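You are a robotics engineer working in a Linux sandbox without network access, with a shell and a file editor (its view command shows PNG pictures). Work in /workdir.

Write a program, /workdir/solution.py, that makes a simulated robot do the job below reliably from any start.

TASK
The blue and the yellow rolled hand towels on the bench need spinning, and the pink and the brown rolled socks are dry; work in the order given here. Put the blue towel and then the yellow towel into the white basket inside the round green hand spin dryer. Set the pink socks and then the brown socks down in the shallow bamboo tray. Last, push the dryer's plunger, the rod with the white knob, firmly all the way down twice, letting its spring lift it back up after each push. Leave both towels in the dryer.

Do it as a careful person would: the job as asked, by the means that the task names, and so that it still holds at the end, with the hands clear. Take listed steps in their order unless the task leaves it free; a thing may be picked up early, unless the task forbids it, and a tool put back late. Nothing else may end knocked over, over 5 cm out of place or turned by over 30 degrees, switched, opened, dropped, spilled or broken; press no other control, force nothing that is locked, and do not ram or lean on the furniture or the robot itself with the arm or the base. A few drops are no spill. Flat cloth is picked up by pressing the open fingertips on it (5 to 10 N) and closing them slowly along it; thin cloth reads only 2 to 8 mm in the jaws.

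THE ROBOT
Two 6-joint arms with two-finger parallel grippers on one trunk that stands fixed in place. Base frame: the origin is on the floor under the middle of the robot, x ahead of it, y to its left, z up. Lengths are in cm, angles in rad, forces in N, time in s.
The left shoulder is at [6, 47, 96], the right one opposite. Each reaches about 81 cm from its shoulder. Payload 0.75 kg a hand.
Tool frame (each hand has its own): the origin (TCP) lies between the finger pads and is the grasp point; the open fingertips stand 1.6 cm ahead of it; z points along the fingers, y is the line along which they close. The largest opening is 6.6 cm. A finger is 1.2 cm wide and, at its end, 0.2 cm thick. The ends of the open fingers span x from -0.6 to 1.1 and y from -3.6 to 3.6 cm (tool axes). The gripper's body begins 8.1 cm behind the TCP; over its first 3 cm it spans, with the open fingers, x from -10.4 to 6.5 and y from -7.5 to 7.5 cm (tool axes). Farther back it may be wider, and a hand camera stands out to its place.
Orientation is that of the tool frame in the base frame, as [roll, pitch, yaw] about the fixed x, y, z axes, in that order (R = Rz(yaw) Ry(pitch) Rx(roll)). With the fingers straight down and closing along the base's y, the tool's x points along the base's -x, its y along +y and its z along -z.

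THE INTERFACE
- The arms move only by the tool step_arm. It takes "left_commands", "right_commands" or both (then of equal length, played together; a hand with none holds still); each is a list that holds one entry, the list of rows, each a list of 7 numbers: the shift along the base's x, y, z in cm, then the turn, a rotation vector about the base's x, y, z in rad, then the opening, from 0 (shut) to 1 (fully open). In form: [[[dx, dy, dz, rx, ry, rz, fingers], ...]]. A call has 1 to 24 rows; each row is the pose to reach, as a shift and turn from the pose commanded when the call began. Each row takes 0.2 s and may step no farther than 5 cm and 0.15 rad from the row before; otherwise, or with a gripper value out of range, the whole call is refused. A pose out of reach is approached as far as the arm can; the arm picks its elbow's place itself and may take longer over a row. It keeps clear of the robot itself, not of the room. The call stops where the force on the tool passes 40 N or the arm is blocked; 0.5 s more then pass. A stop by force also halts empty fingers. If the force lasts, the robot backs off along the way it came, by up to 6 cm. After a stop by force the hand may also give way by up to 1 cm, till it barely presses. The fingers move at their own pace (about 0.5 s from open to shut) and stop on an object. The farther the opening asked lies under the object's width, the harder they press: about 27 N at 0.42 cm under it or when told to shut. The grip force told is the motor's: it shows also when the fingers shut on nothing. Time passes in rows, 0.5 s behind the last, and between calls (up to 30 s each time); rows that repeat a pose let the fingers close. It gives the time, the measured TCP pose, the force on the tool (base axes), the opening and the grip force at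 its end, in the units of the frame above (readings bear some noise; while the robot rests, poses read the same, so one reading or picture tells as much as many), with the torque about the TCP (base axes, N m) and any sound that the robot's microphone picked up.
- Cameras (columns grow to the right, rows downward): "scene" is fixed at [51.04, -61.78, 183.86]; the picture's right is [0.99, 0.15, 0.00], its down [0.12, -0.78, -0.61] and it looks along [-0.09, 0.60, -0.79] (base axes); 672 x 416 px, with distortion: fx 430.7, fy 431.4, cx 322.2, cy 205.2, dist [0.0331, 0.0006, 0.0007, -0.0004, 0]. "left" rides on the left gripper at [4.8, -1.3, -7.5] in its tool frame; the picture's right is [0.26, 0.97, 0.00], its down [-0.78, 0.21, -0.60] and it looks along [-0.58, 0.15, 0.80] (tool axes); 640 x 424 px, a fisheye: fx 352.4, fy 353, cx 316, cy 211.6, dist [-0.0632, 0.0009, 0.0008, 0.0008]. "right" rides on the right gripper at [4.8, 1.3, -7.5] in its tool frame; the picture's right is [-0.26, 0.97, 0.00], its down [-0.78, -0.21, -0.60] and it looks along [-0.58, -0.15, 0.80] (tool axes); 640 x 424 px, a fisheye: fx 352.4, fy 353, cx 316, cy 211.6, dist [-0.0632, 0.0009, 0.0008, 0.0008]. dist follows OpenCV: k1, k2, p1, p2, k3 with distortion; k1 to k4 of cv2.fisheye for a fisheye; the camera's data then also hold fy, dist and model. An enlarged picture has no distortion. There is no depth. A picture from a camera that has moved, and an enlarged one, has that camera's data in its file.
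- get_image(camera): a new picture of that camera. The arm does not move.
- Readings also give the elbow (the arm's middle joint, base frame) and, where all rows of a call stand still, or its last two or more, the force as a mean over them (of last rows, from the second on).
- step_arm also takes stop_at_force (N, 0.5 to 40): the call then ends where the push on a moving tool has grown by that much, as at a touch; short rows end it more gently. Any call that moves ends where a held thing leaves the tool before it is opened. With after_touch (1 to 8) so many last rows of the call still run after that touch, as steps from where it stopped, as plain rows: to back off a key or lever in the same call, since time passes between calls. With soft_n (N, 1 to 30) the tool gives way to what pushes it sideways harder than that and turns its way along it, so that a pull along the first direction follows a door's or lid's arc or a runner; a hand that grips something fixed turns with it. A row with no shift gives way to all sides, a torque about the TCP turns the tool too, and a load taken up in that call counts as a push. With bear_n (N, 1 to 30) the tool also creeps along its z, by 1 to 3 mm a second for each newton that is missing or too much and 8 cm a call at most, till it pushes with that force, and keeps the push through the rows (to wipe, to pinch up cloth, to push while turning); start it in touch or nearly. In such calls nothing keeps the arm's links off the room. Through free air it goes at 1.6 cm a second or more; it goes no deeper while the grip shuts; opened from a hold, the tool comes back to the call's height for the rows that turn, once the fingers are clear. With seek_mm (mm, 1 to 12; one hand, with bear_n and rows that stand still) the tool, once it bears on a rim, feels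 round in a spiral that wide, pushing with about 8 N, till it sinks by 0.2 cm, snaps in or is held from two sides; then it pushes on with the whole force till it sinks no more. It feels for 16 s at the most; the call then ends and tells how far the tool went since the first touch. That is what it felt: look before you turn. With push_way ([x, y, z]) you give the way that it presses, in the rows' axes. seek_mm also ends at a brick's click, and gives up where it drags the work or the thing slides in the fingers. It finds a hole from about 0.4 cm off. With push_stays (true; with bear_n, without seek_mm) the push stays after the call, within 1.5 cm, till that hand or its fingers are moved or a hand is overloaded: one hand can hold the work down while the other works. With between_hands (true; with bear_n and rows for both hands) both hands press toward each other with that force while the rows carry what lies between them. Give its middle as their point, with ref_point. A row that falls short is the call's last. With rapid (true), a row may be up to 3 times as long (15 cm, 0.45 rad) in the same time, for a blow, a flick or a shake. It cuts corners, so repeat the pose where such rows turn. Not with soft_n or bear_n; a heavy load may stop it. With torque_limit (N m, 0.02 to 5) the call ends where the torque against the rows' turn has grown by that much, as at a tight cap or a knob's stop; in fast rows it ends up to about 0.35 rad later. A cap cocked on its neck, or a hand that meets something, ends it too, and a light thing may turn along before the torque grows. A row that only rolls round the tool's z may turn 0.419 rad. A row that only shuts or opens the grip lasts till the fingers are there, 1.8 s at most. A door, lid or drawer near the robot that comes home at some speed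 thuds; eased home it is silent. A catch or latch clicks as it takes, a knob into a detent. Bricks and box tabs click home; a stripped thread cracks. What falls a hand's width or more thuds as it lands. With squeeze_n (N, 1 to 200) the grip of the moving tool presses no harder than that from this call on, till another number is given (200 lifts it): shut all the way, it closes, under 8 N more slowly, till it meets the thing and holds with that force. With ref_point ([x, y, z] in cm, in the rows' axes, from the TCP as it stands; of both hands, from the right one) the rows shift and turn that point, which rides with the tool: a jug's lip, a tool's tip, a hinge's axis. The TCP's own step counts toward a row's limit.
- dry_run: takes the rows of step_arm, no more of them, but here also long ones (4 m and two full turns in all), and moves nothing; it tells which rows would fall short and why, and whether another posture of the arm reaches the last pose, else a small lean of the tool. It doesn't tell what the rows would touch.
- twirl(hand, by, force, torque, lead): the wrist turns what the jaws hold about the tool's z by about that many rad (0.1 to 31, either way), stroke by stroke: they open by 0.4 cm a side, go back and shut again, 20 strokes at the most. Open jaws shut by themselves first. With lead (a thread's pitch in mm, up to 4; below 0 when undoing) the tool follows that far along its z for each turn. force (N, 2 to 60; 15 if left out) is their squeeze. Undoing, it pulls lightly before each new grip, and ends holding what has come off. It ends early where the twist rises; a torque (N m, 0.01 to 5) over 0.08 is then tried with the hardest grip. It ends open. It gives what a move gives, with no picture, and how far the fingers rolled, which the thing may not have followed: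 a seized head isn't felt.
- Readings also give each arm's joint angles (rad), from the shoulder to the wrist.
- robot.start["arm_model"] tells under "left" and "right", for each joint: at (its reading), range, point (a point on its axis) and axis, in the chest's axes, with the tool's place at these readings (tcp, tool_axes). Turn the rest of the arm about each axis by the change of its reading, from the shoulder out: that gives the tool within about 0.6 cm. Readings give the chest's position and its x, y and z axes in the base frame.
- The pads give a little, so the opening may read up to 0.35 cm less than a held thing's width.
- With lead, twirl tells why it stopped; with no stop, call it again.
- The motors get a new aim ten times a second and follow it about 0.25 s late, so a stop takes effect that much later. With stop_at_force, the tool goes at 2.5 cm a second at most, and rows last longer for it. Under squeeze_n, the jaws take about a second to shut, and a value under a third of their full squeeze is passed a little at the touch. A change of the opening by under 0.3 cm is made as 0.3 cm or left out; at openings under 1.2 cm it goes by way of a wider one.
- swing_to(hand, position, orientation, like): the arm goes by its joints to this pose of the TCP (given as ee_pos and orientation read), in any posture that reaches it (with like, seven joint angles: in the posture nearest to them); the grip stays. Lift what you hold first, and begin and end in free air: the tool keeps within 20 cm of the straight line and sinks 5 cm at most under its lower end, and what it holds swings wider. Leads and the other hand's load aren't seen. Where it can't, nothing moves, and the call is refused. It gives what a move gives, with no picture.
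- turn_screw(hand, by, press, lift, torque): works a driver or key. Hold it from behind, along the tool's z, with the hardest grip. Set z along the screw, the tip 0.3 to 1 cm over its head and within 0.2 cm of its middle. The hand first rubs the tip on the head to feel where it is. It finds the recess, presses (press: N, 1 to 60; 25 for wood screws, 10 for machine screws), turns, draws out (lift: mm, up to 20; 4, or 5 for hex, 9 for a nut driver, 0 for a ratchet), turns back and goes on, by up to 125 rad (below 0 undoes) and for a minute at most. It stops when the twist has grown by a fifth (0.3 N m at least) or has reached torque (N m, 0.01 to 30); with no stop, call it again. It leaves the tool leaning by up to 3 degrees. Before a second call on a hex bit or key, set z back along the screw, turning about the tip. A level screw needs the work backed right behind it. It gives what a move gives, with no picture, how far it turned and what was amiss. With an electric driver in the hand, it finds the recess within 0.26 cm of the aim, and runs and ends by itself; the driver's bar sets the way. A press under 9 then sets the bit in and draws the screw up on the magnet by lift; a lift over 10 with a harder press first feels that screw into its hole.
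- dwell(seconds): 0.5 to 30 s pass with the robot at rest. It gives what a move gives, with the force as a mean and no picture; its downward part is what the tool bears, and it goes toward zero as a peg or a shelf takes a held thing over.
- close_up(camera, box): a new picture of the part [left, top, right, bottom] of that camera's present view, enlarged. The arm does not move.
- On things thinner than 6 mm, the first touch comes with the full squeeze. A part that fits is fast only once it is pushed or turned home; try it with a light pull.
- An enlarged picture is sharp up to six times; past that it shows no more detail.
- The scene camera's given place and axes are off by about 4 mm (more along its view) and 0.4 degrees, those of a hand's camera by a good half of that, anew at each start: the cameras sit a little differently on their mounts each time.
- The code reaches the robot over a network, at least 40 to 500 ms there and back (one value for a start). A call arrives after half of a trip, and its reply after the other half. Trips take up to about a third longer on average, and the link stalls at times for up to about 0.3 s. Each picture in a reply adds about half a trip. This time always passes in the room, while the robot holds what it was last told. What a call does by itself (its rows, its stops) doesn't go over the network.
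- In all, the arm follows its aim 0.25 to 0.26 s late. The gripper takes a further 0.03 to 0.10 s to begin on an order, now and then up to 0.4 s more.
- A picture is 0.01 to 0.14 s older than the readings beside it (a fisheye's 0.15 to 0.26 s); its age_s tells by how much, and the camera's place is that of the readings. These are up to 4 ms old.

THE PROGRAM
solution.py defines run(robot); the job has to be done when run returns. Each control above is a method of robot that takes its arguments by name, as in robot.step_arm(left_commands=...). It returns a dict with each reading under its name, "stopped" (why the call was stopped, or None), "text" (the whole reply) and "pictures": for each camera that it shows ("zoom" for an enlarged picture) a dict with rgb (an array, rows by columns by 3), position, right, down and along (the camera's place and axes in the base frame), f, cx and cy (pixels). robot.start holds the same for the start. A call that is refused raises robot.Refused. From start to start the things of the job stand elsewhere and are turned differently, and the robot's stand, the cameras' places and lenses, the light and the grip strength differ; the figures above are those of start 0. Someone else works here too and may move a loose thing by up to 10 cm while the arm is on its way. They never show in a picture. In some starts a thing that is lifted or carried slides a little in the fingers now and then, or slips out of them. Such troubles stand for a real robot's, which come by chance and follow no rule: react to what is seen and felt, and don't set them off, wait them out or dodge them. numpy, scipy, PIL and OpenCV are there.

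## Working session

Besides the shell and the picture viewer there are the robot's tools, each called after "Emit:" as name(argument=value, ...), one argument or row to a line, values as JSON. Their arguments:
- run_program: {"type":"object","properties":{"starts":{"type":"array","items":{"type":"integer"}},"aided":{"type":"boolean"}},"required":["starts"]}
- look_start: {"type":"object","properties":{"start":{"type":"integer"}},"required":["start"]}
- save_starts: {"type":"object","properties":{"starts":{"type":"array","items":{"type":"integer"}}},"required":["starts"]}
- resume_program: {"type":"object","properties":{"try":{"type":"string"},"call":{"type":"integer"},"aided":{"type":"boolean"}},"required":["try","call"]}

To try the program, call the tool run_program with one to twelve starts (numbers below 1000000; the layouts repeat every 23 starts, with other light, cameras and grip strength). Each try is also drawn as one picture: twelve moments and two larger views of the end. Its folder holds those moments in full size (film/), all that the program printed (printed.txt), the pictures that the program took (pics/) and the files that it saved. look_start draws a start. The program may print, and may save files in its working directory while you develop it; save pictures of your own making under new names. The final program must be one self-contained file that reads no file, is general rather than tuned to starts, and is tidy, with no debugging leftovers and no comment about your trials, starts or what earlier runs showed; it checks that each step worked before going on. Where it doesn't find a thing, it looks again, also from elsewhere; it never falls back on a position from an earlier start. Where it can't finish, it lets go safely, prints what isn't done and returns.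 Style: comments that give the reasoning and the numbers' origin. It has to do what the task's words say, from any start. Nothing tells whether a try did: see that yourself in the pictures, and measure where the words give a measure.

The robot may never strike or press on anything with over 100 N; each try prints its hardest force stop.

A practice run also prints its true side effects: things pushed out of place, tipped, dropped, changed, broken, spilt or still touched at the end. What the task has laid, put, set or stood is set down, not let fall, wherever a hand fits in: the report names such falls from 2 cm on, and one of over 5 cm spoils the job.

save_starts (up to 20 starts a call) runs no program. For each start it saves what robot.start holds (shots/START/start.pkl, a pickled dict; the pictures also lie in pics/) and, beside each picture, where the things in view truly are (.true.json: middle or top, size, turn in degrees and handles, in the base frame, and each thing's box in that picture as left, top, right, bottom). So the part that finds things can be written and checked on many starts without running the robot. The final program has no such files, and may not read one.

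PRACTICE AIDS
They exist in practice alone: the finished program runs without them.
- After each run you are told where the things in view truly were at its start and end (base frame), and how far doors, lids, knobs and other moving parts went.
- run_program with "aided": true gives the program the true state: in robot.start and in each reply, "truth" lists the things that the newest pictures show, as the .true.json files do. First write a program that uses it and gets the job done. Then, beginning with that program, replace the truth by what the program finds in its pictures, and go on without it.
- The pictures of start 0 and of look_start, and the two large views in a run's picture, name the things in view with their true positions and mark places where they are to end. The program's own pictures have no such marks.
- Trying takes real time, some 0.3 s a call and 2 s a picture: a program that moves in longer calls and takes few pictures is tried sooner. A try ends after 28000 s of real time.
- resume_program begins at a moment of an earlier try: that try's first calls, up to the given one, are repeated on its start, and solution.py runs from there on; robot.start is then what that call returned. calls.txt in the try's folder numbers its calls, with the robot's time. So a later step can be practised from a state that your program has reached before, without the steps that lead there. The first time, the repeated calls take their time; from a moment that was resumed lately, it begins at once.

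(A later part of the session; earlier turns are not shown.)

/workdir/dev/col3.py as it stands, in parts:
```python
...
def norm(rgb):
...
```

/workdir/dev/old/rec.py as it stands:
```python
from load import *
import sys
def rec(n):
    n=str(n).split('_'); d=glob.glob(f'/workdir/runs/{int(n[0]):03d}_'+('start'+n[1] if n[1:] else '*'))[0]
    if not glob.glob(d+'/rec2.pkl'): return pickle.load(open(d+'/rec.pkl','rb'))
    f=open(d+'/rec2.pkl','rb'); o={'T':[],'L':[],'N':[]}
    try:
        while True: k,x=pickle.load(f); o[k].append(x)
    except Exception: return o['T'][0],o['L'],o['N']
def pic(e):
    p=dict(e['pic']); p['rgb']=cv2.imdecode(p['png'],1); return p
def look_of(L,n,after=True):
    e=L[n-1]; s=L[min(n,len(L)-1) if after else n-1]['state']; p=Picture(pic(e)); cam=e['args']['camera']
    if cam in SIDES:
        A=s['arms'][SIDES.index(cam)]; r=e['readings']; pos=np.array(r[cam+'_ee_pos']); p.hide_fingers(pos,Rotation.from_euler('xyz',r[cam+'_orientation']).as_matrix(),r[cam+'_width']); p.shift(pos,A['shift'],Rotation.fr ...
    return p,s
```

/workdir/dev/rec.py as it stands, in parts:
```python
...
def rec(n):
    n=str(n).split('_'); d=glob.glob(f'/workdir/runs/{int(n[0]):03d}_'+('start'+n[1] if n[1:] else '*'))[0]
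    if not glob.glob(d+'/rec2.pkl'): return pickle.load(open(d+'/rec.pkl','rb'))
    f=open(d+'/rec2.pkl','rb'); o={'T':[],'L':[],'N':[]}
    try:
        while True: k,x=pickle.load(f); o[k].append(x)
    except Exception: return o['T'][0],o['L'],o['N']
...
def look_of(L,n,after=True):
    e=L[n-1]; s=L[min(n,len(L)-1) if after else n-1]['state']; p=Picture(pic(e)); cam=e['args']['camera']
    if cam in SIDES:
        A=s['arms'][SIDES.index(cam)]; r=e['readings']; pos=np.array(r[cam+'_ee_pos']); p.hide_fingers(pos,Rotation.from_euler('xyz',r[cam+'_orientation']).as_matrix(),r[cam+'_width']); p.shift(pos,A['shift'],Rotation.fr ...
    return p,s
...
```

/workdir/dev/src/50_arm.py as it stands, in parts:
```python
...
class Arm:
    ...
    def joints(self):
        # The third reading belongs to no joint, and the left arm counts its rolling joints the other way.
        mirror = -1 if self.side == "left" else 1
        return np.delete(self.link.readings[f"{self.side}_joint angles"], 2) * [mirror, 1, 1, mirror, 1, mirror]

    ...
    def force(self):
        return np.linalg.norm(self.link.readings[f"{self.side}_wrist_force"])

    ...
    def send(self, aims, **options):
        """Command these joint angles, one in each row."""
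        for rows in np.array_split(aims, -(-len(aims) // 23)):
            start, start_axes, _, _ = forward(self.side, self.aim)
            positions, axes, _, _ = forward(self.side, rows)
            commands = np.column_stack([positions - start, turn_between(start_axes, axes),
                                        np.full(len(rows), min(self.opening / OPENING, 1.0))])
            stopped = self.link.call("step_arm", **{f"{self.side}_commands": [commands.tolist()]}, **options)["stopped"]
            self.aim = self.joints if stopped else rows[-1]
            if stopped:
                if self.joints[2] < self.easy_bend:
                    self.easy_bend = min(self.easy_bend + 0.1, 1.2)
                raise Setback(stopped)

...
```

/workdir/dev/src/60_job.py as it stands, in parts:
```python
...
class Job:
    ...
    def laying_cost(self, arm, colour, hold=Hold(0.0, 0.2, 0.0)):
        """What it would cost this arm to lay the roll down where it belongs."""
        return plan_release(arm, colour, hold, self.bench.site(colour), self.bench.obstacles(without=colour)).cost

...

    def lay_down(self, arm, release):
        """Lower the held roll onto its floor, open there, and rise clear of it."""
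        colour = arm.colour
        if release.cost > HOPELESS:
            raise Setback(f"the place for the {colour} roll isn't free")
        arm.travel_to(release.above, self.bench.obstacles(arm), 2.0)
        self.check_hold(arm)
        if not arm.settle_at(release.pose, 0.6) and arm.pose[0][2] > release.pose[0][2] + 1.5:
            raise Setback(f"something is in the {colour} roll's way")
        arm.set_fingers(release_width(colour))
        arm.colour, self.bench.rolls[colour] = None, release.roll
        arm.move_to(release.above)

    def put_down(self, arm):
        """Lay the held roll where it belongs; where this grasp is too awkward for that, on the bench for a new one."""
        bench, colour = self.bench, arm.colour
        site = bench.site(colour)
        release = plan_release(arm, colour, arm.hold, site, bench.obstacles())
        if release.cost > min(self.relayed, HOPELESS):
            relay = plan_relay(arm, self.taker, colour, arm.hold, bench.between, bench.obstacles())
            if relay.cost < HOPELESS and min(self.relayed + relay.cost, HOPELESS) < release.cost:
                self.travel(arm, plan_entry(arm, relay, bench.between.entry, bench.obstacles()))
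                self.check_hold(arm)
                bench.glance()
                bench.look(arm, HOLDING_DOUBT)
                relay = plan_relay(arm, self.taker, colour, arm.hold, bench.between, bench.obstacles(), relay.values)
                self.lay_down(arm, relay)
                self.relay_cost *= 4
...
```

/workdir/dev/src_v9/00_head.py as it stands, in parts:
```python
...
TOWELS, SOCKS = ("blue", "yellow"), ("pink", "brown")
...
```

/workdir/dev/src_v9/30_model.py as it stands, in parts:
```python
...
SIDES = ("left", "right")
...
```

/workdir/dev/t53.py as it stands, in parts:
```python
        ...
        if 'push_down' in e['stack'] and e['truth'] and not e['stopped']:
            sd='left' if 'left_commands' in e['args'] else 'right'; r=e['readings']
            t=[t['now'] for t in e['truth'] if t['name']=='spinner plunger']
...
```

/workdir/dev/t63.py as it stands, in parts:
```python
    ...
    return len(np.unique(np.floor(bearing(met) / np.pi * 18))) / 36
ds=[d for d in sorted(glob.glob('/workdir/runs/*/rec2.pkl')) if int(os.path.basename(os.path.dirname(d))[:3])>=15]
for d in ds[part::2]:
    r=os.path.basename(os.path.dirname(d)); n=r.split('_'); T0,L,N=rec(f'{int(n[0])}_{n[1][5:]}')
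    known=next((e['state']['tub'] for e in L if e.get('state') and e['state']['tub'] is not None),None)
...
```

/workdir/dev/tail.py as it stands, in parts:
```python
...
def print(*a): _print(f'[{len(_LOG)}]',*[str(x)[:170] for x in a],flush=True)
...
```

```bash
cd /workdir/dev; cat > t64.py <<'E'
from rec import *
import os
rows=[]
for d in sorted(glob.glob('/workdir/runs/*/rec2.pkl')):
    r=os.path.basename(os.path.dirname(d)); n=r.split('_')
    if int(n[0])<18 or int(n[0]) in (31,32,33,34): continue
    T0,L,N=rec(f'{int(n[0])}_{n[1][5:]}')
    def basket(e):
        for t in e['truth'] or []:
            if 'basket' in t['name']:
                return next((v for k,v in t.items() if 'turned' in k or k in('angle','value','at')),None)
    k=0
    while k<len(L):
        e=L[k]
        if 'lay_down' in e['stack'] and e['control']=='step_arm':
            j=k
            while j+1<len(L) and 'lay_down' in L[j+1]['stack']: j+=1
            sd='left' if 'left_commands' in e['args'] else 'right'; i=SIDES.index(sd)
            note=[x for x in N if x[0]<e['n'] and x[1] in('plan_release','plan_relay')][-1]
            col=e['state']['arms'][i]['colour']; z=note[2]['pose'][0][2]
            kind='relay' if note[1]=='plan_relay' else 'basket' if z>91 else 'tray' if col in SOCKS else 'bench'
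            F=max(np.linalg.norm(x['readings'][sd+'_wrist_force']) for x in L[k:j+1])
            el=min(x['readings'][sd+'_joint angles'][3] for x in L[k:j+1])
            rows.append((kind,sd,note[2]['cost'],el,F,any(x['stopped'] for x in L[k:j+1]),r,e['n'],col)); k=j
        k+=1
for kind in('basket','tray','relay'):
    for sd in SIDES:
        R=[x for x in rows if x[:2]==(kind,sd)]
        if R: print(kind,sd,len(R),'stops',sum(x[5] for x in R),'cost pct',np.percentile([x[2] for x in R],[50,90,100]),'F',np.percentile([x[4] for x in R],[50,90,100]),'elbow',np.percentile([x[3] for x in R],[0,10,50]))
for x in sorted(rows,key=lambda x:x[2]):
    if x[5] or x[2]>3.5 or (x[0]=='basket' and x[1]=='left'): print(x[0],x[1],'c%.1f el%.2f F%.0f'%x[2:5],x[5] and 'STOP' or '',*x[6:])
E
python3 t64.py
```

```text
basket left 9 stops 2 cost pct [7.22 9.5  9.63] F [27.32 36.19 36.48] elbow [0.34 0.36 0.44]
basket right 107 stops 0 cost pct [ 1.85  3.83 19.97] F [18.14 29.55 35.33] elbow [0.37 0.68 1.31]
tray left 96 stops 0 cost pct [0.39 1.19 2.15] F [17.31 30.03 31.59] elbow [0.77 0.8  0.9 ]
relay left 52 stops 0 cost pct [ 0.68  4.07 11.07] F [10.21 25.57 30.79] elbow [0.68 0.92 1.17]
relay right 1 stops 0 cost pct [0.17 0.17 0.17] F [9.57 9.57 9.57] elbow [1.8 1.8 1.8]
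basket left c0.6 el0.77 F21  029_start136 35 yellow
basket left c2.7 el0.77 F19  018_start90 35 yellow
basket left c3.1 el0.79 F25  029_start136 16 blue
basket left c3.4 el0.64 F33  018_start90 16 blue
basket right c3.6 el0.49 F23  028_start108 36 blue
basket right c3.7 el0.65 F31  026_start85 19 blue
basket right c3.7 el1.79 F9  029_start130 44 yellow
basket right c3.7 el0.67 F35  028_start108 17 blue
relay left c3.8 el1.22 F23  026_start86 19 blue
bench right c3.9 el0.69 F36  018_start85 149 yellow
basket right c4.0 el1.60 F10  035_start215 65 yellow
basket right c4.0 el1.35 F20  035_start212 46 yellow
relay left c4.1 el1.22 F9  018_start86 19 blue
basket right c4.7 el1.55 F20  028_start105 36 blue
relay left c4.9 el1.58 F21  018_start86 58 yellow
basket right c5.0 el1.04 F12  018_start92 56 yellow
basket right c5.0 el1.53 F20  018_start88 16 blue
basket right c5.1 el0.60 F31  019_start85 76 yellow
relay left c5.2 el1.15 F8  018_start85 93 yellow
relay left c5.5 el0.92 F9  018_start85 108 yellow
basket right c5.6 el0.37 F11  028_start108 78 yellow
basket right c5.7 el0.50 F33  018_start86 77 yellow
basket left c7.2 el0.36 F7 STOP 035_start220 57 yellow
basket right c7.6 el0.46 F33  028_start103 67 yellow
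basket left c8.6 el0.44 F27 STOP 028_start105 56 yellow
basket left c8.7 el0.41 F36  028_start103 19 blue
basket left c9.5 el0.34 F35  028_start105 64 yellow
basket left c9.6 el0.39 F36  035_start218 19 blue
relay left c9.7 el1.31 F20  018_start85 52 blue
basket right c10.3 el1.15 F13  018_start86 38 blue
relay left c11.1 el0.68 F31  018_start85 28 blue
basket right c20.0 el0.68 F26  018_start85 71 blue
```

```bash
cd /workdir/dev; wc -l src/*.py; cat build.sh; ls /workdir
```

```text
  119 src/00_head.py
  171 src/10_picture.py
  264 src/20_find.py
  155 src/30_model.py
  317 src/40_plan.py
  157 src/50_arm.py
  655 src/60_job.py
 1838 total
#!/bin/bash
cd /workdir/dev; cat src/*.py > ../solution.py; [ "$1" = dev ] && cat tail.py >> ../solution.py; python3 -c "import ast;ast.parse(open('../solution.py').read())"; wc -l ../solution.py
dev
pics
runs
shots
solution.py
start0
```

```bash
cd /workdir/dev; cat src/40_plan.py
```

```text
# ---------------------------------------------------------------- planning

# The room wanted from rigid things, light things and the floor (rows) for the held roll, the fingers
# and the rest of the arm (columns). The soft arm stops within 1 cm of its aim and trails by 2 cm on the way.
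WORKING_ROOM = np.array([[1.2, 1.2, 3.0], [1.5, 1.0, 1.5], [-9.0, 0.5, 2.0]], np.float32)
GRASPING_ROOM = np.array([[1.2, 1.2, 3.0], [1.5, 1.0, 1.5], [-9.0, 0.4, 1.2]], np.float32)
HOVERING_ROOM = np.array([[2.5, 3.0, 3.0], [2.5, 2.5, 3.0], [3.0, 3.0, 3.0]], np.float32)
TRAVELLING_ROOM = np.array([[3.5, 4.0, 4.0], [3.0, 3.0, 3.0], [3.0, 3.0, 3.0]], np.float32)
LOOKING_ROOM = np.array([[7.0] * 3, [8.0] * 3, [15.0] * 3], np.float32)
HOPELESS = 30.0         # a plan's cost from which it is out of reach or runs into something
AWKWARD = 8.0           # a plan's cost from which the hand lies flat or is cramped
RELAY_COST = 4.0        # laying a roll down on the way is worth avoiding at the price of a slightly awkward grasp
RAKING_WIDTH = 1.5      # the fingers' gap for drawing a roll along with both tips
ANY_ANGLE = (-np.pi, np.pi)
RANDOM = np.random.default_rng(0)


def minimise(cost, bounds, near=None, count=4000):
    """A random search that narrows around its best samples; `cost` takes one array for each variable.
    With `near`, an earlier plan is only adjusted."""
    low, high = np.array(bounds, float).T
    size = high - low
    least, most = np.array([(-np.inf, np.inf) if bound is ANY_ANGLE else bound for bound in bounds]).T
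    if near is None:
        # A third of the samples are drawn toward the middle of the bounds, where the plain solutions lie.
        pull = np.minimum(RANDOM.uniform(0, 3, (count, 1)), 1)
        samples = (low + high) / 2 + pull * size * RANDOM.uniform(-0.5, 0.5, (count, len(low)))
    else:
        samples = np.clip(near + size * 0.04 * RANDOM.normal(size=(300, len(low))), least, most)
        samples[0] = near

    def costs_of(values):
        return cost(*values.T) + (0 if near is None else 30 * (((values - near) / size) ** 2).sum(1))

    costs = costs_of(samples)
    for spread in 0.1 * 0.68 ** np.arange(0 if near is None else 3, 9):
        best = np.argsort(costs)[:16]
        fresh = np.repeat(samples[best], 20, 0) + size * spread * RANDOM.normal(size=(320, len(low)))
        fresh = np.clip(fresh, least, most)
        samples, costs = np.concatenate([samples[best], fresh]), np.concatenate([costs[best], costs_of(fresh)])
    return samples[costs.argmin()], costs.min()


def beyond(value, limit):
    return np.maximum(np.abs(value) - limit, 0)


def drawn_back(position, axes, distance):
    return position - np.asarray(distance)[..., None] * axes[..., 2], axes


class Hold(namedtuple("Hold", "offset rise pitch")):
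    """How a roll sits in the fingers: the TCP's offset along its axis and rise above it, and the tool's pitch."""

    def tool_pose(self, centre, frame, lean):
        """The TCP and axes for a roll that runs along the frame's x, with the hand leaning about the roll."""
        frame = frame @ about(0, np.pi + lean)
        offset, rise = np.asarray(self.offset)[..., None], np.asarray(self.rise)[..., None]
        return centre + offset * frame[..., 0] - rise * frame[..., 2], frame @ about(1, self.pitch)

    def load(self, colour):
        """The roll in the tool frame."""
        back = about(1, -self.pitch)
        return Cylinder(back @ [-self.offset, 0, self.rise], back[:, 0], *ROLL_SIZE[colour])


def plan_view(arm, target, tub, obstacles, tried=()):
    """A pose from which the hand's camera looks steeply at a point, from none of the directions tried."""
    body = arm.body()

    def sight(azimuth, slant):
        return about(2, azimuth) @ about(1, np.pi - slant)

    def pose(azimuth, slant, spin, distance):
        # The fingers leave the picture free around the line 0.45 rad from the tool's z.
        frame = sight(azimuth, slant)
        axes = frame @ about(2, spin) @ about(1, 0.45)
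        return target - np.asarray(distance)[..., None] * frame[..., 2] - axes @ CAMERA[arm.side], axes

    def cost(azimuth, slant, spin, distance):
        position, axes = pose(azimuth, slant, spin, distance)
        rays = sight(azimuth, slant)[..., 2]
        total = body.cost_at(position, axes, obstacles, LOOKING_ROOM) + 3 * slant ** 2 + ((distance - 34) / 8) ** 2
        total += 0.3 * ((body.joints_for(position, axes)[0] - arm.joints) ** 2).sum(1)
        if tub.distance(target) > 0:
            behind_tub = tub.distance(target - rays[:, None] * np.arange(8, 40, 4)[:, None]).min(1)
            total += 0.2 * np.maximum(7 - behind_tub, 0) ** 2
            spacing = 0.6
        else:
            # The tub's rim hides the near part of the basket's floor unless the view is almost straight down.
            at_rim = target + rays * (TUB_TOP - target[2]) / rays[:, 2:] - tub.centre
            total += 0.25 * beyond(np.hypot(at_rim[:, 0], at_rim[:, 1]), 3) ** 2
            spacing = 0.25
        return total + sum(12 * np.maximum(1 - np.linalg.norm(rays - ray, axis=1) / spacing, 0) for ray in tried)

    values, total = minimise(cost, [ANY_ANGLE, (0, 1.1), ANY_ANGLE, (26, 55)])
    return SimpleNamespace(cost=total, pose=pose(*values), ray=sight(*values[:2])[:, 2])


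class Grasping:
    """Ways to grasp a lying roll that runs along the bearing `way`."""

    def __init__(self, arm, radius, obstacles):
        self.body, self.obstacles, self.slack = Body(arm, OPENING), obstacles, OPENING / 2 - radius - 0.25

    def poses(self, centre, way, skew, lean, offset, rise, pitch):
        """The poses with the roll squeezed, with the open fingers round it, and over it.

        A leaning hand keeps its lower finger close to the roll, since the bench leaves that finger no other room.
        """
        position, axes = Hold(0, rise, pitch).tool_pose(centre + np.asarray(offset)[..., None] * heading(way),
                                                        about(2, way + skew), lean)
        aside = self.slack * np.clip((np.abs(lean) - 0.25) / 0.4, 0, 1) * np.sign(axes[..., 2, 1])
        around = position + np.asarray(aside)[..., None] * axes[..., 1], axes
        return (position, axes), around, drawn_back(*around, np.minimum(8 / np.abs(axes[..., 2, 2]), 10))

    def cost(self, centre, way, skew, lean, offset, rise, pitch):
        """Best is an upright hand, square to the roll and at its middle."""
        _, around, hover = self.poses(centre, way, skew, lean, offset, rise, pitch)
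        return (self.body.cost_at(*around, self.obstacles, GRASPING_ROOM)
                + self.body.cost_at(*hover, self.obstacles, WORKING_ROOM)
                + 4 * lean ** 2 + 1.5 * pitch ** 2 + 20 * skew ** 2 + 3 * (rise - 0.2) ** 2 + 0.15 * offset ** 2)


def cramping(offset, pitch):
    """About what a hold adds to the cost of a release in the basket, whose rim leaves a pitched hand little room."""
    return 15 * beyond(pitch, 0.6) ** 2 + 3 * np.abs(pitch * offset)


def plan_grasp(arm, roll, obstacles, way, for_basket, near=None):
    """A grasp across the lying roll, with the tool's x roughly along the bearing `way`."""
    grasping, reach = Grasping(arm, roll.radius, obstacles), roll.half - 1.5
    way = bearing(roll.axis * np.sign(roll.axis @ heading(way)))

    def cost(skew, lean, offset, rise, pitch):
        return grasping.cost(roll.centre, way, skew, lean, offset, rise, pitch) + for_basket * cramping(offset, pitch)

    values, _ = minimise(cost, [(-0.45, 0.45), (-0.8, 0.8), (-reach, reach), (0, 1.0), (-1.3, 1.3)], near)
    shut, pose, hover = grasping.poses(roll.centre, way, *values)
    hold = Hold(*values[2:])
    clear = roll.radius / max(np.cos(hold.pitch), 0.6) + FINGERTIP + 0.8 - hold.rise
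    # Fingertips that hardly get past the roll's axis squeeze it out.
    shallow = FINGERTIP - hold.rise < 0.75
    return SimpleNamespace(cost=grasping.cost(roll.centre, way, *values), values=values, way=way, hold=hold,
                           shallow=shallow, shut=shut, pose=pose, poised=drawn_back(*pose, clear), hover=hover)


def plan_rake(arm, roll, obstacles, near=None):
    """How nearly shut fingers can reach over a far roll, dent its top and draw it toward the arm."""
    body = Body(arm, RAKING_WIDTH)
    across = np.cross(roll.axis, UP)
    outward = across * np.sign(across @ (roll.centre - SHOULDER[arm.side]))

    def poses(skew, tilt, spin, offset, over, height, stroke):
        axes = about(2, bearing(-outward) + skew) @ about(0, np.pi) @ about(1, -tilt) @ about(2, spin)
        tip = roll.centre + np.stack([offset, over, height], -1) @ [roll.axis, outward, UP]
        start, end = (drawn_back(p, axes, FINGERTIP) for p in (tip, tip - np.multiply.outer(stroke, outward)))
        return drawn_back(*start, 10), (start[0] + UP * 3, axes), start, end

    def cost(skew, tilt, spin, offset, over, height, stroke):
        hover, above, start, end = poses(skew, tilt, spin, offset, over, height, stroke)
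        gaps = roll.distance(body.centres(body.joints_for(*start)[0])) - body.radii
        drawn = roll.centre - np.multiply.outer(stroke, outward)
        rigid, light, _ = obstacles.gaps(roll_spheres(drawn, roll.axis, roll.radius, roll.half), roll.radius)
        return (sum(body.cost_at(*pose, obstacles, GRASPING_ROOM) for pose in (hover, above, start, end)) / 2
                + 20 * (gaps[:, body.part == 1].min(1) + 0.7) ** 2 + lack(gaps[:, body.part == 2], 1.0, 4)
                + lack(rigid, 4.0, 1) + lack(light, 2.0, 2)
                + 2 * height + np.maximum(3 - over, 0) + 0.5 * (10 - stroke)
                + 0.3 * offset ** 2 + 2 * skew ** 2 + spin ** 2)

    bounds = [(-1.2, 1.2), (0.2, 1.3), (-1.2, 1.2), (-3.5, 3.5), (1.0, 5.0), (0, 2.5), (3, 10)]
    values, total = minimise(cost, bounds, near)
    hover, above, start, end = poses(*values)
    return SimpleNamespace(cost=total, values=values, hover=hover, above=above, start=start, end=end)


def release_width(colour):
    """Wide enough to free the roll; a wider hand has less room in the basket."""
    return min(2 * ROLL_SIZE[colour][0] + 1.0, OPENING)


class Laying:
    """Ways to lay a held roll down at (x, y) from a point of a floor.

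    The pitch may differ somewhat from the hold's: the roll pivots in the soft pinch as its lower end lands.
    """

    def __init__(self, arm, colour, hold, origin, obstacles):
        self.body, self.hold, self.obstacles = Body(arm, release_width(colour)), hold, obstacles
        self.radius, self.half = ROLL_SIZE[colour]
        self.origin = origin + UP * self.radius

    def centre(self, x, y):
        return self.origin + np.stack([x, y, 0 * x], -1)

    def poses(self, x, y, yaw, lean, pitch):
        position, axes = self.hold._replace(pitch=pitch).tool_pose(self.centre(x, y) + UP * 0.3, about(2, yaw), lean)
        # A leaning hand that rose straight up would roll the roll away with its lower finger.
        return (position, axes), (position - 4 * (axes @ about(1, -pitch))[..., 2], axes)

    def cost(self, x, y, yaw, lean, pitch):
        down, above = self.poses(x, y, yaw, lean, pitch)
        rigid, light, _ = self.obstacles.gaps(roll_spheres(self.centre(x, y), heading(yaw), self.radius, self.half),
                                              self.radius)
        pivoting = pitch - self.hold.pitch
        return (np.maximum(*(self.body.cost_at(*pose, self.obstacles, WORKING_ROOM) for pose in (down, above)))
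                + lack(rigid, 1.2, 1) + lack(light, 1.5, 2)
                + 2 * lean ** 2 + 5 * pivoting ** 2 + 30 * beyond(pivoting, 0.45))

    def best(self, cost, reach, further_bounds, near, count):
        """The plan of least `cost`, which takes the five variables above and further ones."""
        values, total = minimise(cost, [(-reach, reach), (-reach, reach), ANY_ANGLE, (-0.6, 0.6), (-1.0, 1.0),
                                        *further_bounds], near, count)
        down, above = self.poses(*values[:5])
        return SimpleNamespace(cost=total, values=values, pose=down, above=above,
                               roll=Cylinder(self.centre(*values[:2]), heading(values[2]), self.radius, self.half))


def plan_release(arm, colour, hold, site, obstacles, near=None):
    """Where and how to lay a held roll down within a site; the first of a pair leaves a place beside it."""
    laying = Laying(arm, colour, hold, site.middle, obstacles)

    def cost(x, y, yaw, lean, pitch, next_lean):
        total = laying.cost(x, y, yaw, lean, pitch)
        if site.empty:
            across = y * np.cos(yaw) - x * np.sin(yaw)
            beside = laying.cost(x + 2 * across * np.sin(yaw), y - 2 * across * np.cos(yaw), yaw, next_lean, pitch)
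            total = (total + beside) / 2 + 4 * np.maximum(laying.radius + 1.1 - np.abs(across), 0) ** 2
        return total + 0.02 * (x ** 2 + y ** 2)

    return laying.best(cost, site.reach, [(-0.6, 0.6)], near, 4000)


def plan_relay(giver, taker, colour, hold, site, obstacles, near=None):
    """Where on the bench one hand can lay a held roll down so that the `taker` gets a good grasp on it."""
    laying = Laying(giver, colour, hold, site.middle, obstacles)
    grasping = Grasping(taker, laying.radius, obstacles)

    def cost(x, y, yaw, lean, pitch, flip, taker_lean, offset, taker_pitch):
        centre = laying.centre(x, y)
        total = (laying.cost(x, y, yaw, lean, pitch)
                 + grasping.cost(centre, yaw + np.pi * (flip > 0), 0, taker_lean, offset, 0.2, taker_pitch))
        # The roll may land a little off.
        light = obstacles.gaps(roll_spheres(centre, heading(yaw), laying.radius, laying.half), laying.radius)[1]
        return total + lack(light, 3.0, 0.5) + (colour in TOWELS) * cramping(offset, taker_pitch)

    return laying.best(cost, site.reach, [(-1, 1), (-0.6, 0.6), (-3, 3), (-1.0, 1.0)], near, 12000)


def plan_entry(arm, release, height, obstacles):
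    """A pose at about this height over the place of release, turned as little from it as the reach allows."""
    body = arm.body()

    def pose(x, y, z, rx, ry):
        return (np.stack([x, y, z], -1) + [*release.pose[0][:2], height],
                about(0, rx) @ about(1, ry) @ release.pose[1])

    def cost(x, y, z, rx, ry):
        return (body.cost_at(*pose(x, y, z, rx, ry), obstacles, HOVERING_ROOM)
                + 0.05 * (x ** 2 + y ** 2) + 0.2 * z ** 2 + 5 * (rx ** 2 + ry ** 2))

    return pose(*minimise(cost, [(-8, 8), (-8, 8), (-2, 5), (-0.9, 0.9), (-0.9, 0.9)], count=1000)[0])


def plan_push(arm, knob_top, obstacles):
    """The tool's axes for pushing the knob down with shut fingers, and how far beside its middle they press.

    At the end of the stroke the fingers stand in the 3.5 cm between the rod and the tub's wall. One that
    came to rest on the rim would feel like the plunger's stop, so they keep more room than elsewhere.
    """
    body = Body(arm, 0.0)

    def pose(yaw, pitch, x, y, height):
        return drawn_back(knob_top + np.stack([x, y, 0 * x + height], -1),
                          about(2, yaw) @ about(0, np.pi) @ about(1, pitch), FINGERTIP)

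    def cost(yaw, pitch, x, y):
        over, down = (pose(yaw, pitch, x, y, height) for height in (5, -PLUNGER_TRAVEL))
        joints = body.joints_for(*down)[0]
        rigid = obstacles.gaps(body.centres(joints), body.radii)[0]
        return (sum(body.cost_at(*end, obstacles, WORKING_ROOM) for end in (over, down))
                + lack(rigid[:, body.part == 1], 2.5, 2) + 6 * pitch ** 2 + (x ** 2 + y ** 2) ** 2
                + 0.1 * ((joints - arm.joints) ** 2).sum(1))

    values, total = minimise(cost, [ANY_ANGLE, (-0.9, 0.9), (-1.1, 1.1), (-1.1, 1.1)], count=2000)
    return SimpleNamespace(cost=total, axes=pose(*values, 0)[1], aside=np.append(values[2:], 0))


def plan_route(body, start, goal, obstacles):
    """Joint angles along a short curve that keeps clear of things, and the deepest overlap on it.

    The curve is the straight one in the joints, bent at its first and its last third.
    """
    def curve(bends, count):
        t = np.linspace(0, 1, count)[:, None]
        return np.clip(start + (goal - start) * t + 6.75 * t * (1 - t) * (
            bends[..., None, :6] * (1 - t) + bends[..., None, 6:] * t),
            np.minimum(JOINT_LOW, start), np.maximum(JOINT_HIGH, start))

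    def cost(*bends, count=16):
        joints = curve(np.stack(bends, -1), count)
        lengths = (np.linalg.norm(np.diff(forward(body.side, joints)[0], axis=1), axis=-1)
                   + 5 * np.linalg.norm(np.diff(joints, axis=1), axis=-1))
        crowding = body.crowding(joints, obstacles, TRAVELLING_ROOM)
        return (lengths * (0.25 + (crowding[:, 1:] + crowding[:, :-1]) / 2)).sum(1) + 3 * np.square(bends).sum(0)

    bends = np.zeros(12)
    if body.crowding(curve(bends, 30), obstacles, TRAVELLING_ROOM).max() > 0.3:
        limits = np.array([0.3, 0.5, 0.6, 0.4, 0.6, 0.4] * 2)
        # The search samples each curve coarsely, so its result has to hold up on finer samples.
        options = np.linspace(0, 1, 5)[:, None] * minimise(cost, np.stack([-limits, limits], 1), count=1000)[0]
        bends = options[cost(*options.T, count=60).argmin()]
    joints = curve(bends, 60)
    gaps = np.min(obstacles.gaps(body.centres(joints), body.radii), axis=(0, 2))
    return joints, max(min(gaps[0], gaps[-1], 0) - gaps.min(), 0)
```

```bash
cd /workdir/dev; cat src/60_job.py | sed -n 1,340p
```

```text
# ---------------------------------------------------------------- what is known about the bench

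# How far a hand may truly be from where it is thought to be. At first this includes
# the scene camera's error, since all places are kept in that camera's terms.
Doubt = namedtuple("Doubt", "shift turn")
FIRST_DOUBT, NEW_POSTURE_DOUBT, SAME_POSTURE_DOUBT = Doubt(1.5, 0.06), Doubt(0.6, 0.04), Doubt(0.3, 0.015)
HOLDING_DOUBT = Doubt(0.5, 0.02)        # a held roll leaves too little of the picture for a large correction
BEARINGS = np.radians(np.arange(360.0))
# Evidence for the tray: it scores 5 to 8 in full view; one of its sides and some grain score about 3 at most.
TRAY_FOUND, TRAY_CONFIRMED = 4.0, 3.0


def apart(first, second):
    return np.linalg.norm((first - second)[:2])


def pair_of(colour):
    return TOWELS if colour in TOWELS else SOCKS


def well_seen(point, camera):
    """From afar and at a flat angle, a hand's camera can't tell how far off a thing is."""
    distance = np.linalg.norm(point - camera)
    return distance < 20 or distance < min(60, 2.4 * (camera[2] - point[2]))


class Bench:
    """Where the things are, kept up to date from the pictures."""

    def __init__(self, link, arms):
        self.link, self.arms = link, arms
        self.overview = self.tub = self.tray = self.between = None
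        self.tones = {camera: [] for camera in ("scene", *SIDES)}
        self.plunger_votes = np.zeros(len(BEARINGS))
        self.rolls, self.unsure = {}, {"tray", *ROLL_SIZE}

    @property
    def plunger_bearing(self):
        return BEARINGS[self.plunger_votes.argmax()]

    @property
    def plunger_found(self):
        """Whether the best bearing leads all others by as much as one plain view of the housing gives."""
        elsewhere = np.cos(BEARINGS - self.plunger_bearing) < np.cos(0.45)
        return self.plunger_votes.max() > self.plunger_votes[elsewhere].max() + 1

    @property
    def knob_top(self):
        return np.append(self.tub.centre[:2], KNOB_TOP) + PLUNGER_OFFSET * heading(self.plunger_bearing)

    @property
    def tray_middle(self):
        return np.append(self.tray[:2], TRAY_FLOOR)

    @property
    def basket_middle(self):
        return np.append(self.tub.centre[:2], BASKET_FLOOR)

    def loose_colours(self):
        return [colour for colour in ROLL_SIZE if all(arm.colour != colour for arm in self.arms)]

    def obstacles(self, arm=None, without=None, knob=True):
        """What stands in the way; with an arm given, the other arm too unless it is at home."""
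        others = [other for other in self.arms if arm not in (None, other) and not other.at_home]
        spheres = (others[0].body().centres(others[0].joints), others[0].body().radii) if others else None
        # A finger may brush a roll that lies in the basket or the tray, so such a roll counts as thinner.
        rolls = [Cylinder(roll.centre, roll.axis, roll.radius - 0.7 * self.in_place(colour), roll.half)
                 for colour, roll in self.rolls.items() if colour in self.loose_colours() and colour != without]
        return Obstacles(self.tub.centre, self.plunger_bearing, self.tray, rolls, spheres, knob)

    def in_place(self, colour):
        if colour in self.unsure or colour not in self.loose_colours():
            return False
        roll = self.rolls[colour]
        if colour in TOWELS:
            return apart(roll.centre, self.tub.centre) < BASKET_RADIUS + 1
        ends = roll.centre + np.outer([1, -1], roll.half * roll.axis) - self.tray_middle
        return bool((np.abs(ends @ about(2, self.tray[2]))[:, :2] < TRAY_HALF - 0.3).all())

    def doubt_put_away(self, colours):
        self.unsure.update([colour for colour in colours if self.in_place(colour)])

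    def site(self, colour):
        """Where this roll belongs, how far from the middle of that it may lie, and from what height it goes in."""
        middle, reach, entry = ((self.basket_middle, 5.5, TUB_TOP + 5) if colour in TOWELS
                                else (self.tray_middle, 6.5, TRAY_TOP + 10))
        return SimpleNamespace(middle=middle, reach=reach, entry=entry,
                               empty=not any(map(self.in_place, pair_of(colour))))

    def note_free_stretch(self, front):
        """The bench between tub and tray, from 5.5 cm behind its front edge on."""
        middle = np.array([front + 5.5 + 12, (self.tub.centre[1] + self.tray[1]) / 2, BENCH_Z])
        self.between = SimpleNamespace(middle=middle, reach=12, empty=False, entry=BENCH_Z + 11)

    def picture(self, camera, **box):
        reply = self.link.call("close_up" if box else "get_image", camera=camera, **box)
        return Picture(reply["pictures"]["zoom" if box else camera], self.tones[camera], self.tub)

    def scene_picture(self, middle=None, span=0):
        """A new picture from the fixed camera; enlarged to a square of the bench, if one is given."""
        if middle is None:
            self.overview = self.picture("scene")
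            return self.overview
        corners = self.overview.project(middle + span * np.array([[1, 1, 0], [1, -1, 0], [-1, 1, 0], [-1, -1, 0]]))
        box = np.concatenate([corners.min(0), corners.max(0)]).clip(0, np.tile(self.overview.size, 2))
        return self.picture("scene", box=box.round().tolist())

    def hand_picture(self, arm):
        picture = self.picture(arm.side)
        position, axes, _, _ = forward(arm.side, arm.joints)
        picture.hide_fingers(position, axes, arm.width)
        picture.shift(position, arm.shift, Rotation.from_matrix(arm.twist).as_rotvec())
        return picture

    def note_tub(self, picture, lead=0.3):
        """Where an arm hides its rim and foot, the tub fits anywhere along the line of sight. So a new place has
        to account for more of the outline than the known one, by a `lead` as large as the two sides' share."""
        tub, share = find_tub(picture)
        if tub is not None and (self.tub is None or (
                apart(tub.centre, self.tub.centre) > 2 and share > outline_met(picture, self.tub) + lead)):
            self.doubt_put_away(TOWELS)
            self.tub = tub
            self.doubt_plunger()
            self.note_plunger(picture)

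    def doubt_plunger(self):
        """Keep the plunger's bearing as a guess only, which the next good view overrules."""
        self.plunger_votes = 0.2 * np.maximum(self.plunger_votes - self.plunger_votes.max(), -1)

    def note_plunger(self, picture):
        self.plunger_votes += plunger_agreement(picture, self.tub, BEARINGS)

    def note_tray(self, picture, middle=None, span=25):
        """Look for the tray around its last place, or around `middle`; a new place needs the stronger evidence."""
        tray, evidence = find_tray(picture, self.tray if middle is None else middle, span)
        moved = self.tray is None or apart(tray, self.tray) > 3
        if evidence > (TRAY_FOUND if moved else TRAY_CONFIRMED):
            if moved:
                self.doubt_put_away(SOCKS)
            self.tray = tray
            self.unsure.discard("tray")

    def sight_rolls(self, picture):
        """The rolls in a picture. One whose place is sure may have been moved by 10 cm, if it shows clearly."""
        sightings = {}
        for colour in self.loose_colours():
            known = self.rolls.get(colour)
            seen = find_roll(picture, colour, self.tub, known)
            if seen and (colour in self.unsure or apart(seen.roll.centre, known.centre) < (14 if seen.clear else 4.5)):
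                sightings[colour] = seen
        return sightings

    def note_rolls(self, picture, sightings, placed):
        """Take over the places measured in a picture, and doubt those that show bare bench."""
        for colour in self.loose_colours():
            known = self.rolls.get(colour)
            if colour in placed:
                if sightings[colour].clear:
                    self.unsure.discard(colour)
                if sightings[colour].clear or colour in self.unsure or apart(placed[colour].centre, known.centre) < 2.5:
                    self.rolls[colour] = placed[colour]
            elif colour not in sightings and colour not in self.unsure:
                if picture.sample(picture.masks["wood"], known.core()).all():
                    self.unsure.add(colour)

    def glance(self):
        """Check with the scene camera whether someone has moved anything."""
        picture = self.scene_picture((self.basket_middle + self.tray_middle) / 2, 42)
        self.note_tub(picture)
        sightings = self.sight_rolls(picture)
        # A hand's camera measures better, so only what is new is taken from this one.
        self.note_rolls(picture, sightings, {
            colour: seen.roll for colour, seen in sightings.items()
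            if colour in self.unsure or apart(seen.roll.centre, self.rolls[colour].centre) > 3})
        return picture

    def look(self, arm, doubt=NEW_POSTURE_DOUBT, target=None):
        """Take a hand's picture, and correct the hand's pose and the rolls' places by it.
        The `target` is a roll that the hand points at, so it is measured from any angle."""
        if not arm.corrections:
            doubt = FIRST_DOUBT
        elif doubt != SAME_POSTURE_DOUBT:
            arm.recall_correction()
        picture, pivot = self.hand_picture(arm), arm.pose[0]
        sightings = {colour: seen for colour, seen in self.sight_rolls(picture).items()
                     if colour == target or well_seen(seen.roll.centre, picture.origin)}
        marks = {colour: roll for colour, roll in self.rolls.items() if colour not in self.unsure}
        offset, twist, placed = register(picture, pivot, self.tub, marks, sightings, doubt)
        arm.shift, arm.twist = arm.shift + offset, turn(twist) @ arm.twist
        picture.shift(pivot, offset, twist)
        if not arm.colour:
            arm.corrections.append((arm.joints, arm.shift, arm.twist))
            self.note_plunger(picture)
        self.note_rolls(picture, sightings, placed)
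        return picture


# ---------------------------------------------------------------- the job

ATTEMPTS = 7
# In cm a row. The basket makes about 7 turns for each cm of the stroke, so this gives some 300 turns
# a minute. From 380 on, a towel would roll up the flaring wall and could fly out.
PUSH_PACE = 0.32


def cheapest(arms, planner, *arguments):
    """The arm for which the planner finds the plan of least cost, and that plan."""
    return min(((arm, planner(arm, *arguments)) for arm in arms), key=lambda option: option[1].cost)


class Job:
    def __init__(self, robot):
        self.link = Link(robot)
        self.arms = [Arm(self.link, side) for side in SIDES]
        self.bench = Bench(self.link, self.arms)
        self.views = []             # what was looked at lately, and along which ray
        self.wariness = {}          # for each arm, a factor on a grasp's cost that grows when one misses
        self.shifts = self.pushes = 0
        # The arm that best lays the present roll in its place, and the cost of passing the roll to it.
        self.taker, self.relay_cost, self.relayed = None, RELAY_COST, np.inf

    def other(self, arm):
        return self.arms[1 - self.arms.index(arm)]

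    def holder(self):
        return next((arm for arm in self.arms if arm.colour), None)

    def go_home(self, arm):
        if not arm.at_home:
            arm.travel(arm.home, self.bench.obstacles(arm))

    def travel(self, arm, pose):
        """Bring a hand to a pose, with the other arm out of the way."""
        self.go_home(self.other(arm))
        if not arm.colour:
            arm.opening = OPENING
        arm.travel_to(pose, self.bench.obstacles(arm))

    def inspect(self, target, arm=None):
        """Look at a place from above, with the given arm or the better placed one, from a new direction."""
        tried = [ray for place, ray in self.views if apart(place, target) < 8]
        arms = [arm] if arm else self.arms
        arm, view = cheapest(arms, plan_view, target, self.bench.tub, self.bench.obstacles(), tried)
        self.views.append((target, view.ray))
        self.travel(arm, view.pose)
        return self.bench.look(arm)

    def survey(self):
        """Find the dryer and the tray; if the scene camera doesn't show them, the hands look round."""
        bench, everywhere = self.bench, np.array([50.0, 15.0, BENCH_Z])

        def pictures():
            yield bench.scene_picture()
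            yield bench.scene_picture(everywhere, 50)
            # At their home height the hands pass over all that stands on the bench.
            for swing in (0.0, 0.5, 0.9, 0.0):
                for arm in self.arms:
                    inward = np.array([-swing * np.sign(SHOULDER[arm.side][1]), 0, 0, 0, 0, 0])
                    arm.follow(np.linspace(arm.joints, arm.home + inward, 20), 3.5)
                    yield bench.hand_picture(arm)
                yield bench.scene_picture(everywhere, 50)

        for picture in pictures():
            bench.note_tub(picture)
            if "tray" in bench.unsure:
                bench.note_tray(picture, everywhere, 45)
            if bench.tub is not None and "tray" not in bench.unsure:
                picture = bench.glance()
                bench.note_plunger(picture)
                bench.note_free_stretch(find_front(picture, bench.tub, bench.tray))
                return
        raise Setback("the dryer or the tray is nowhere to be seen")

    def locate_plunger(self):
        """The tub may hide the plunger from the scene camera; then a hand looks at its likeliest place."""
        for _ in range(4):
            if not self.bench.plunger_found:
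                self.inspect(self.bench.knob_top)

    def locate_tray(self):
        """Make sure of the tray's place: by the scene camera, else from above, else by a new survey."""
        bench = self.bench
        bench.note_tray(bench.scene_picture(bench.tray_middle, 26))
        for _ in range(2):
            if "tray" in bench.unsure:
                bench.note_tray(self.inspect(bench.tray_middle))
        if "tray" in bench.unsure:
            for arm in self.arms:
                self.go_home(arm)
            self.survey()

    def locate(self, colour):
        """Make sure of a roll's place: by the scene camera, else from above its last place and all over the bench."""
        bench = self.bench
        bench.glance()
        between = bench.between.middle
        places = [None, None, between, bench.basket_middle, None, bench.tray_middle - [15, 0, 0],
                  between + [15, 0, 0], None, between - [15, 0, 0]]
        for place in places:
            if colour not in bench.unsure:
                return
            if place is not None or colour in bench.rolls:
                self.inspect(bench.rolls[colour].centre if place is None else place)
        if colour in bench.unsure:
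            raise Setback(f"the {colour} roll is nowhere to be seen")

    def check_in(self, arm):
        """Before an arm first goes near anything, its camera finds out where the hand truly is.
        Tells whether that was done just now."""
        if arm.corrections:
            return False
        tub, tray = self.bench.basket_middle, self.bench.tray_middle
        target = tub + UP * 10 if arm.side == "right" else (tub + 2 * tray) / 3 - [8, 0, 0]
        self.inspect(target, arm)
        return True

    def laying_cost(self, arm, colour, hold=Hold(0.0, 0.2, 0.0)):
        """What it would cost this arm to lay the roll down where it belongs."""
        return plan_release(arm, colour, hold, self.bench.site(colour), self.bench.obstacles(without=colour)).cost

    def grasp_for(self, arm, colour, way, near=None):
        return plan_grasp(arm, self.bench.rolls[colour], self.bench.obstacles(without=colour), way,
                          colour in TOWELS and arm is self.taker, near)

    def choose_grasp(self, colour):
        """The arm and grasp that bring the roll to its place best, if need be by way of a second grasp."""
        roll = self.bench.rolls[colour]
        laying = {arm: self.laying_cost(arm, colour) for arm in self.arms}
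        self.taker = min(laying, key=laying.get)
        if laying[self.taker] > HOPELESS:
            # What lies there already is in the way; it has to be looked at again, and perhaps shifted.
            self.bench.doubt_put_away(pair_of(colour))
            raise Setback(f"no hand reaches the {colour} roll's place")
        self.relayed = self.relay_cost + laying[self.taker]
        grasps = [(arm, self.grasp_for(arm, colour, bearing(roll.axis) + flip))
                  for arm in self.arms for flip in (0, np.pi)]
        grasps.sort(key=lambda option: option[1].cost)
        best, least = grasps[0], np.inf
        for arm, grasp in grasps:
```

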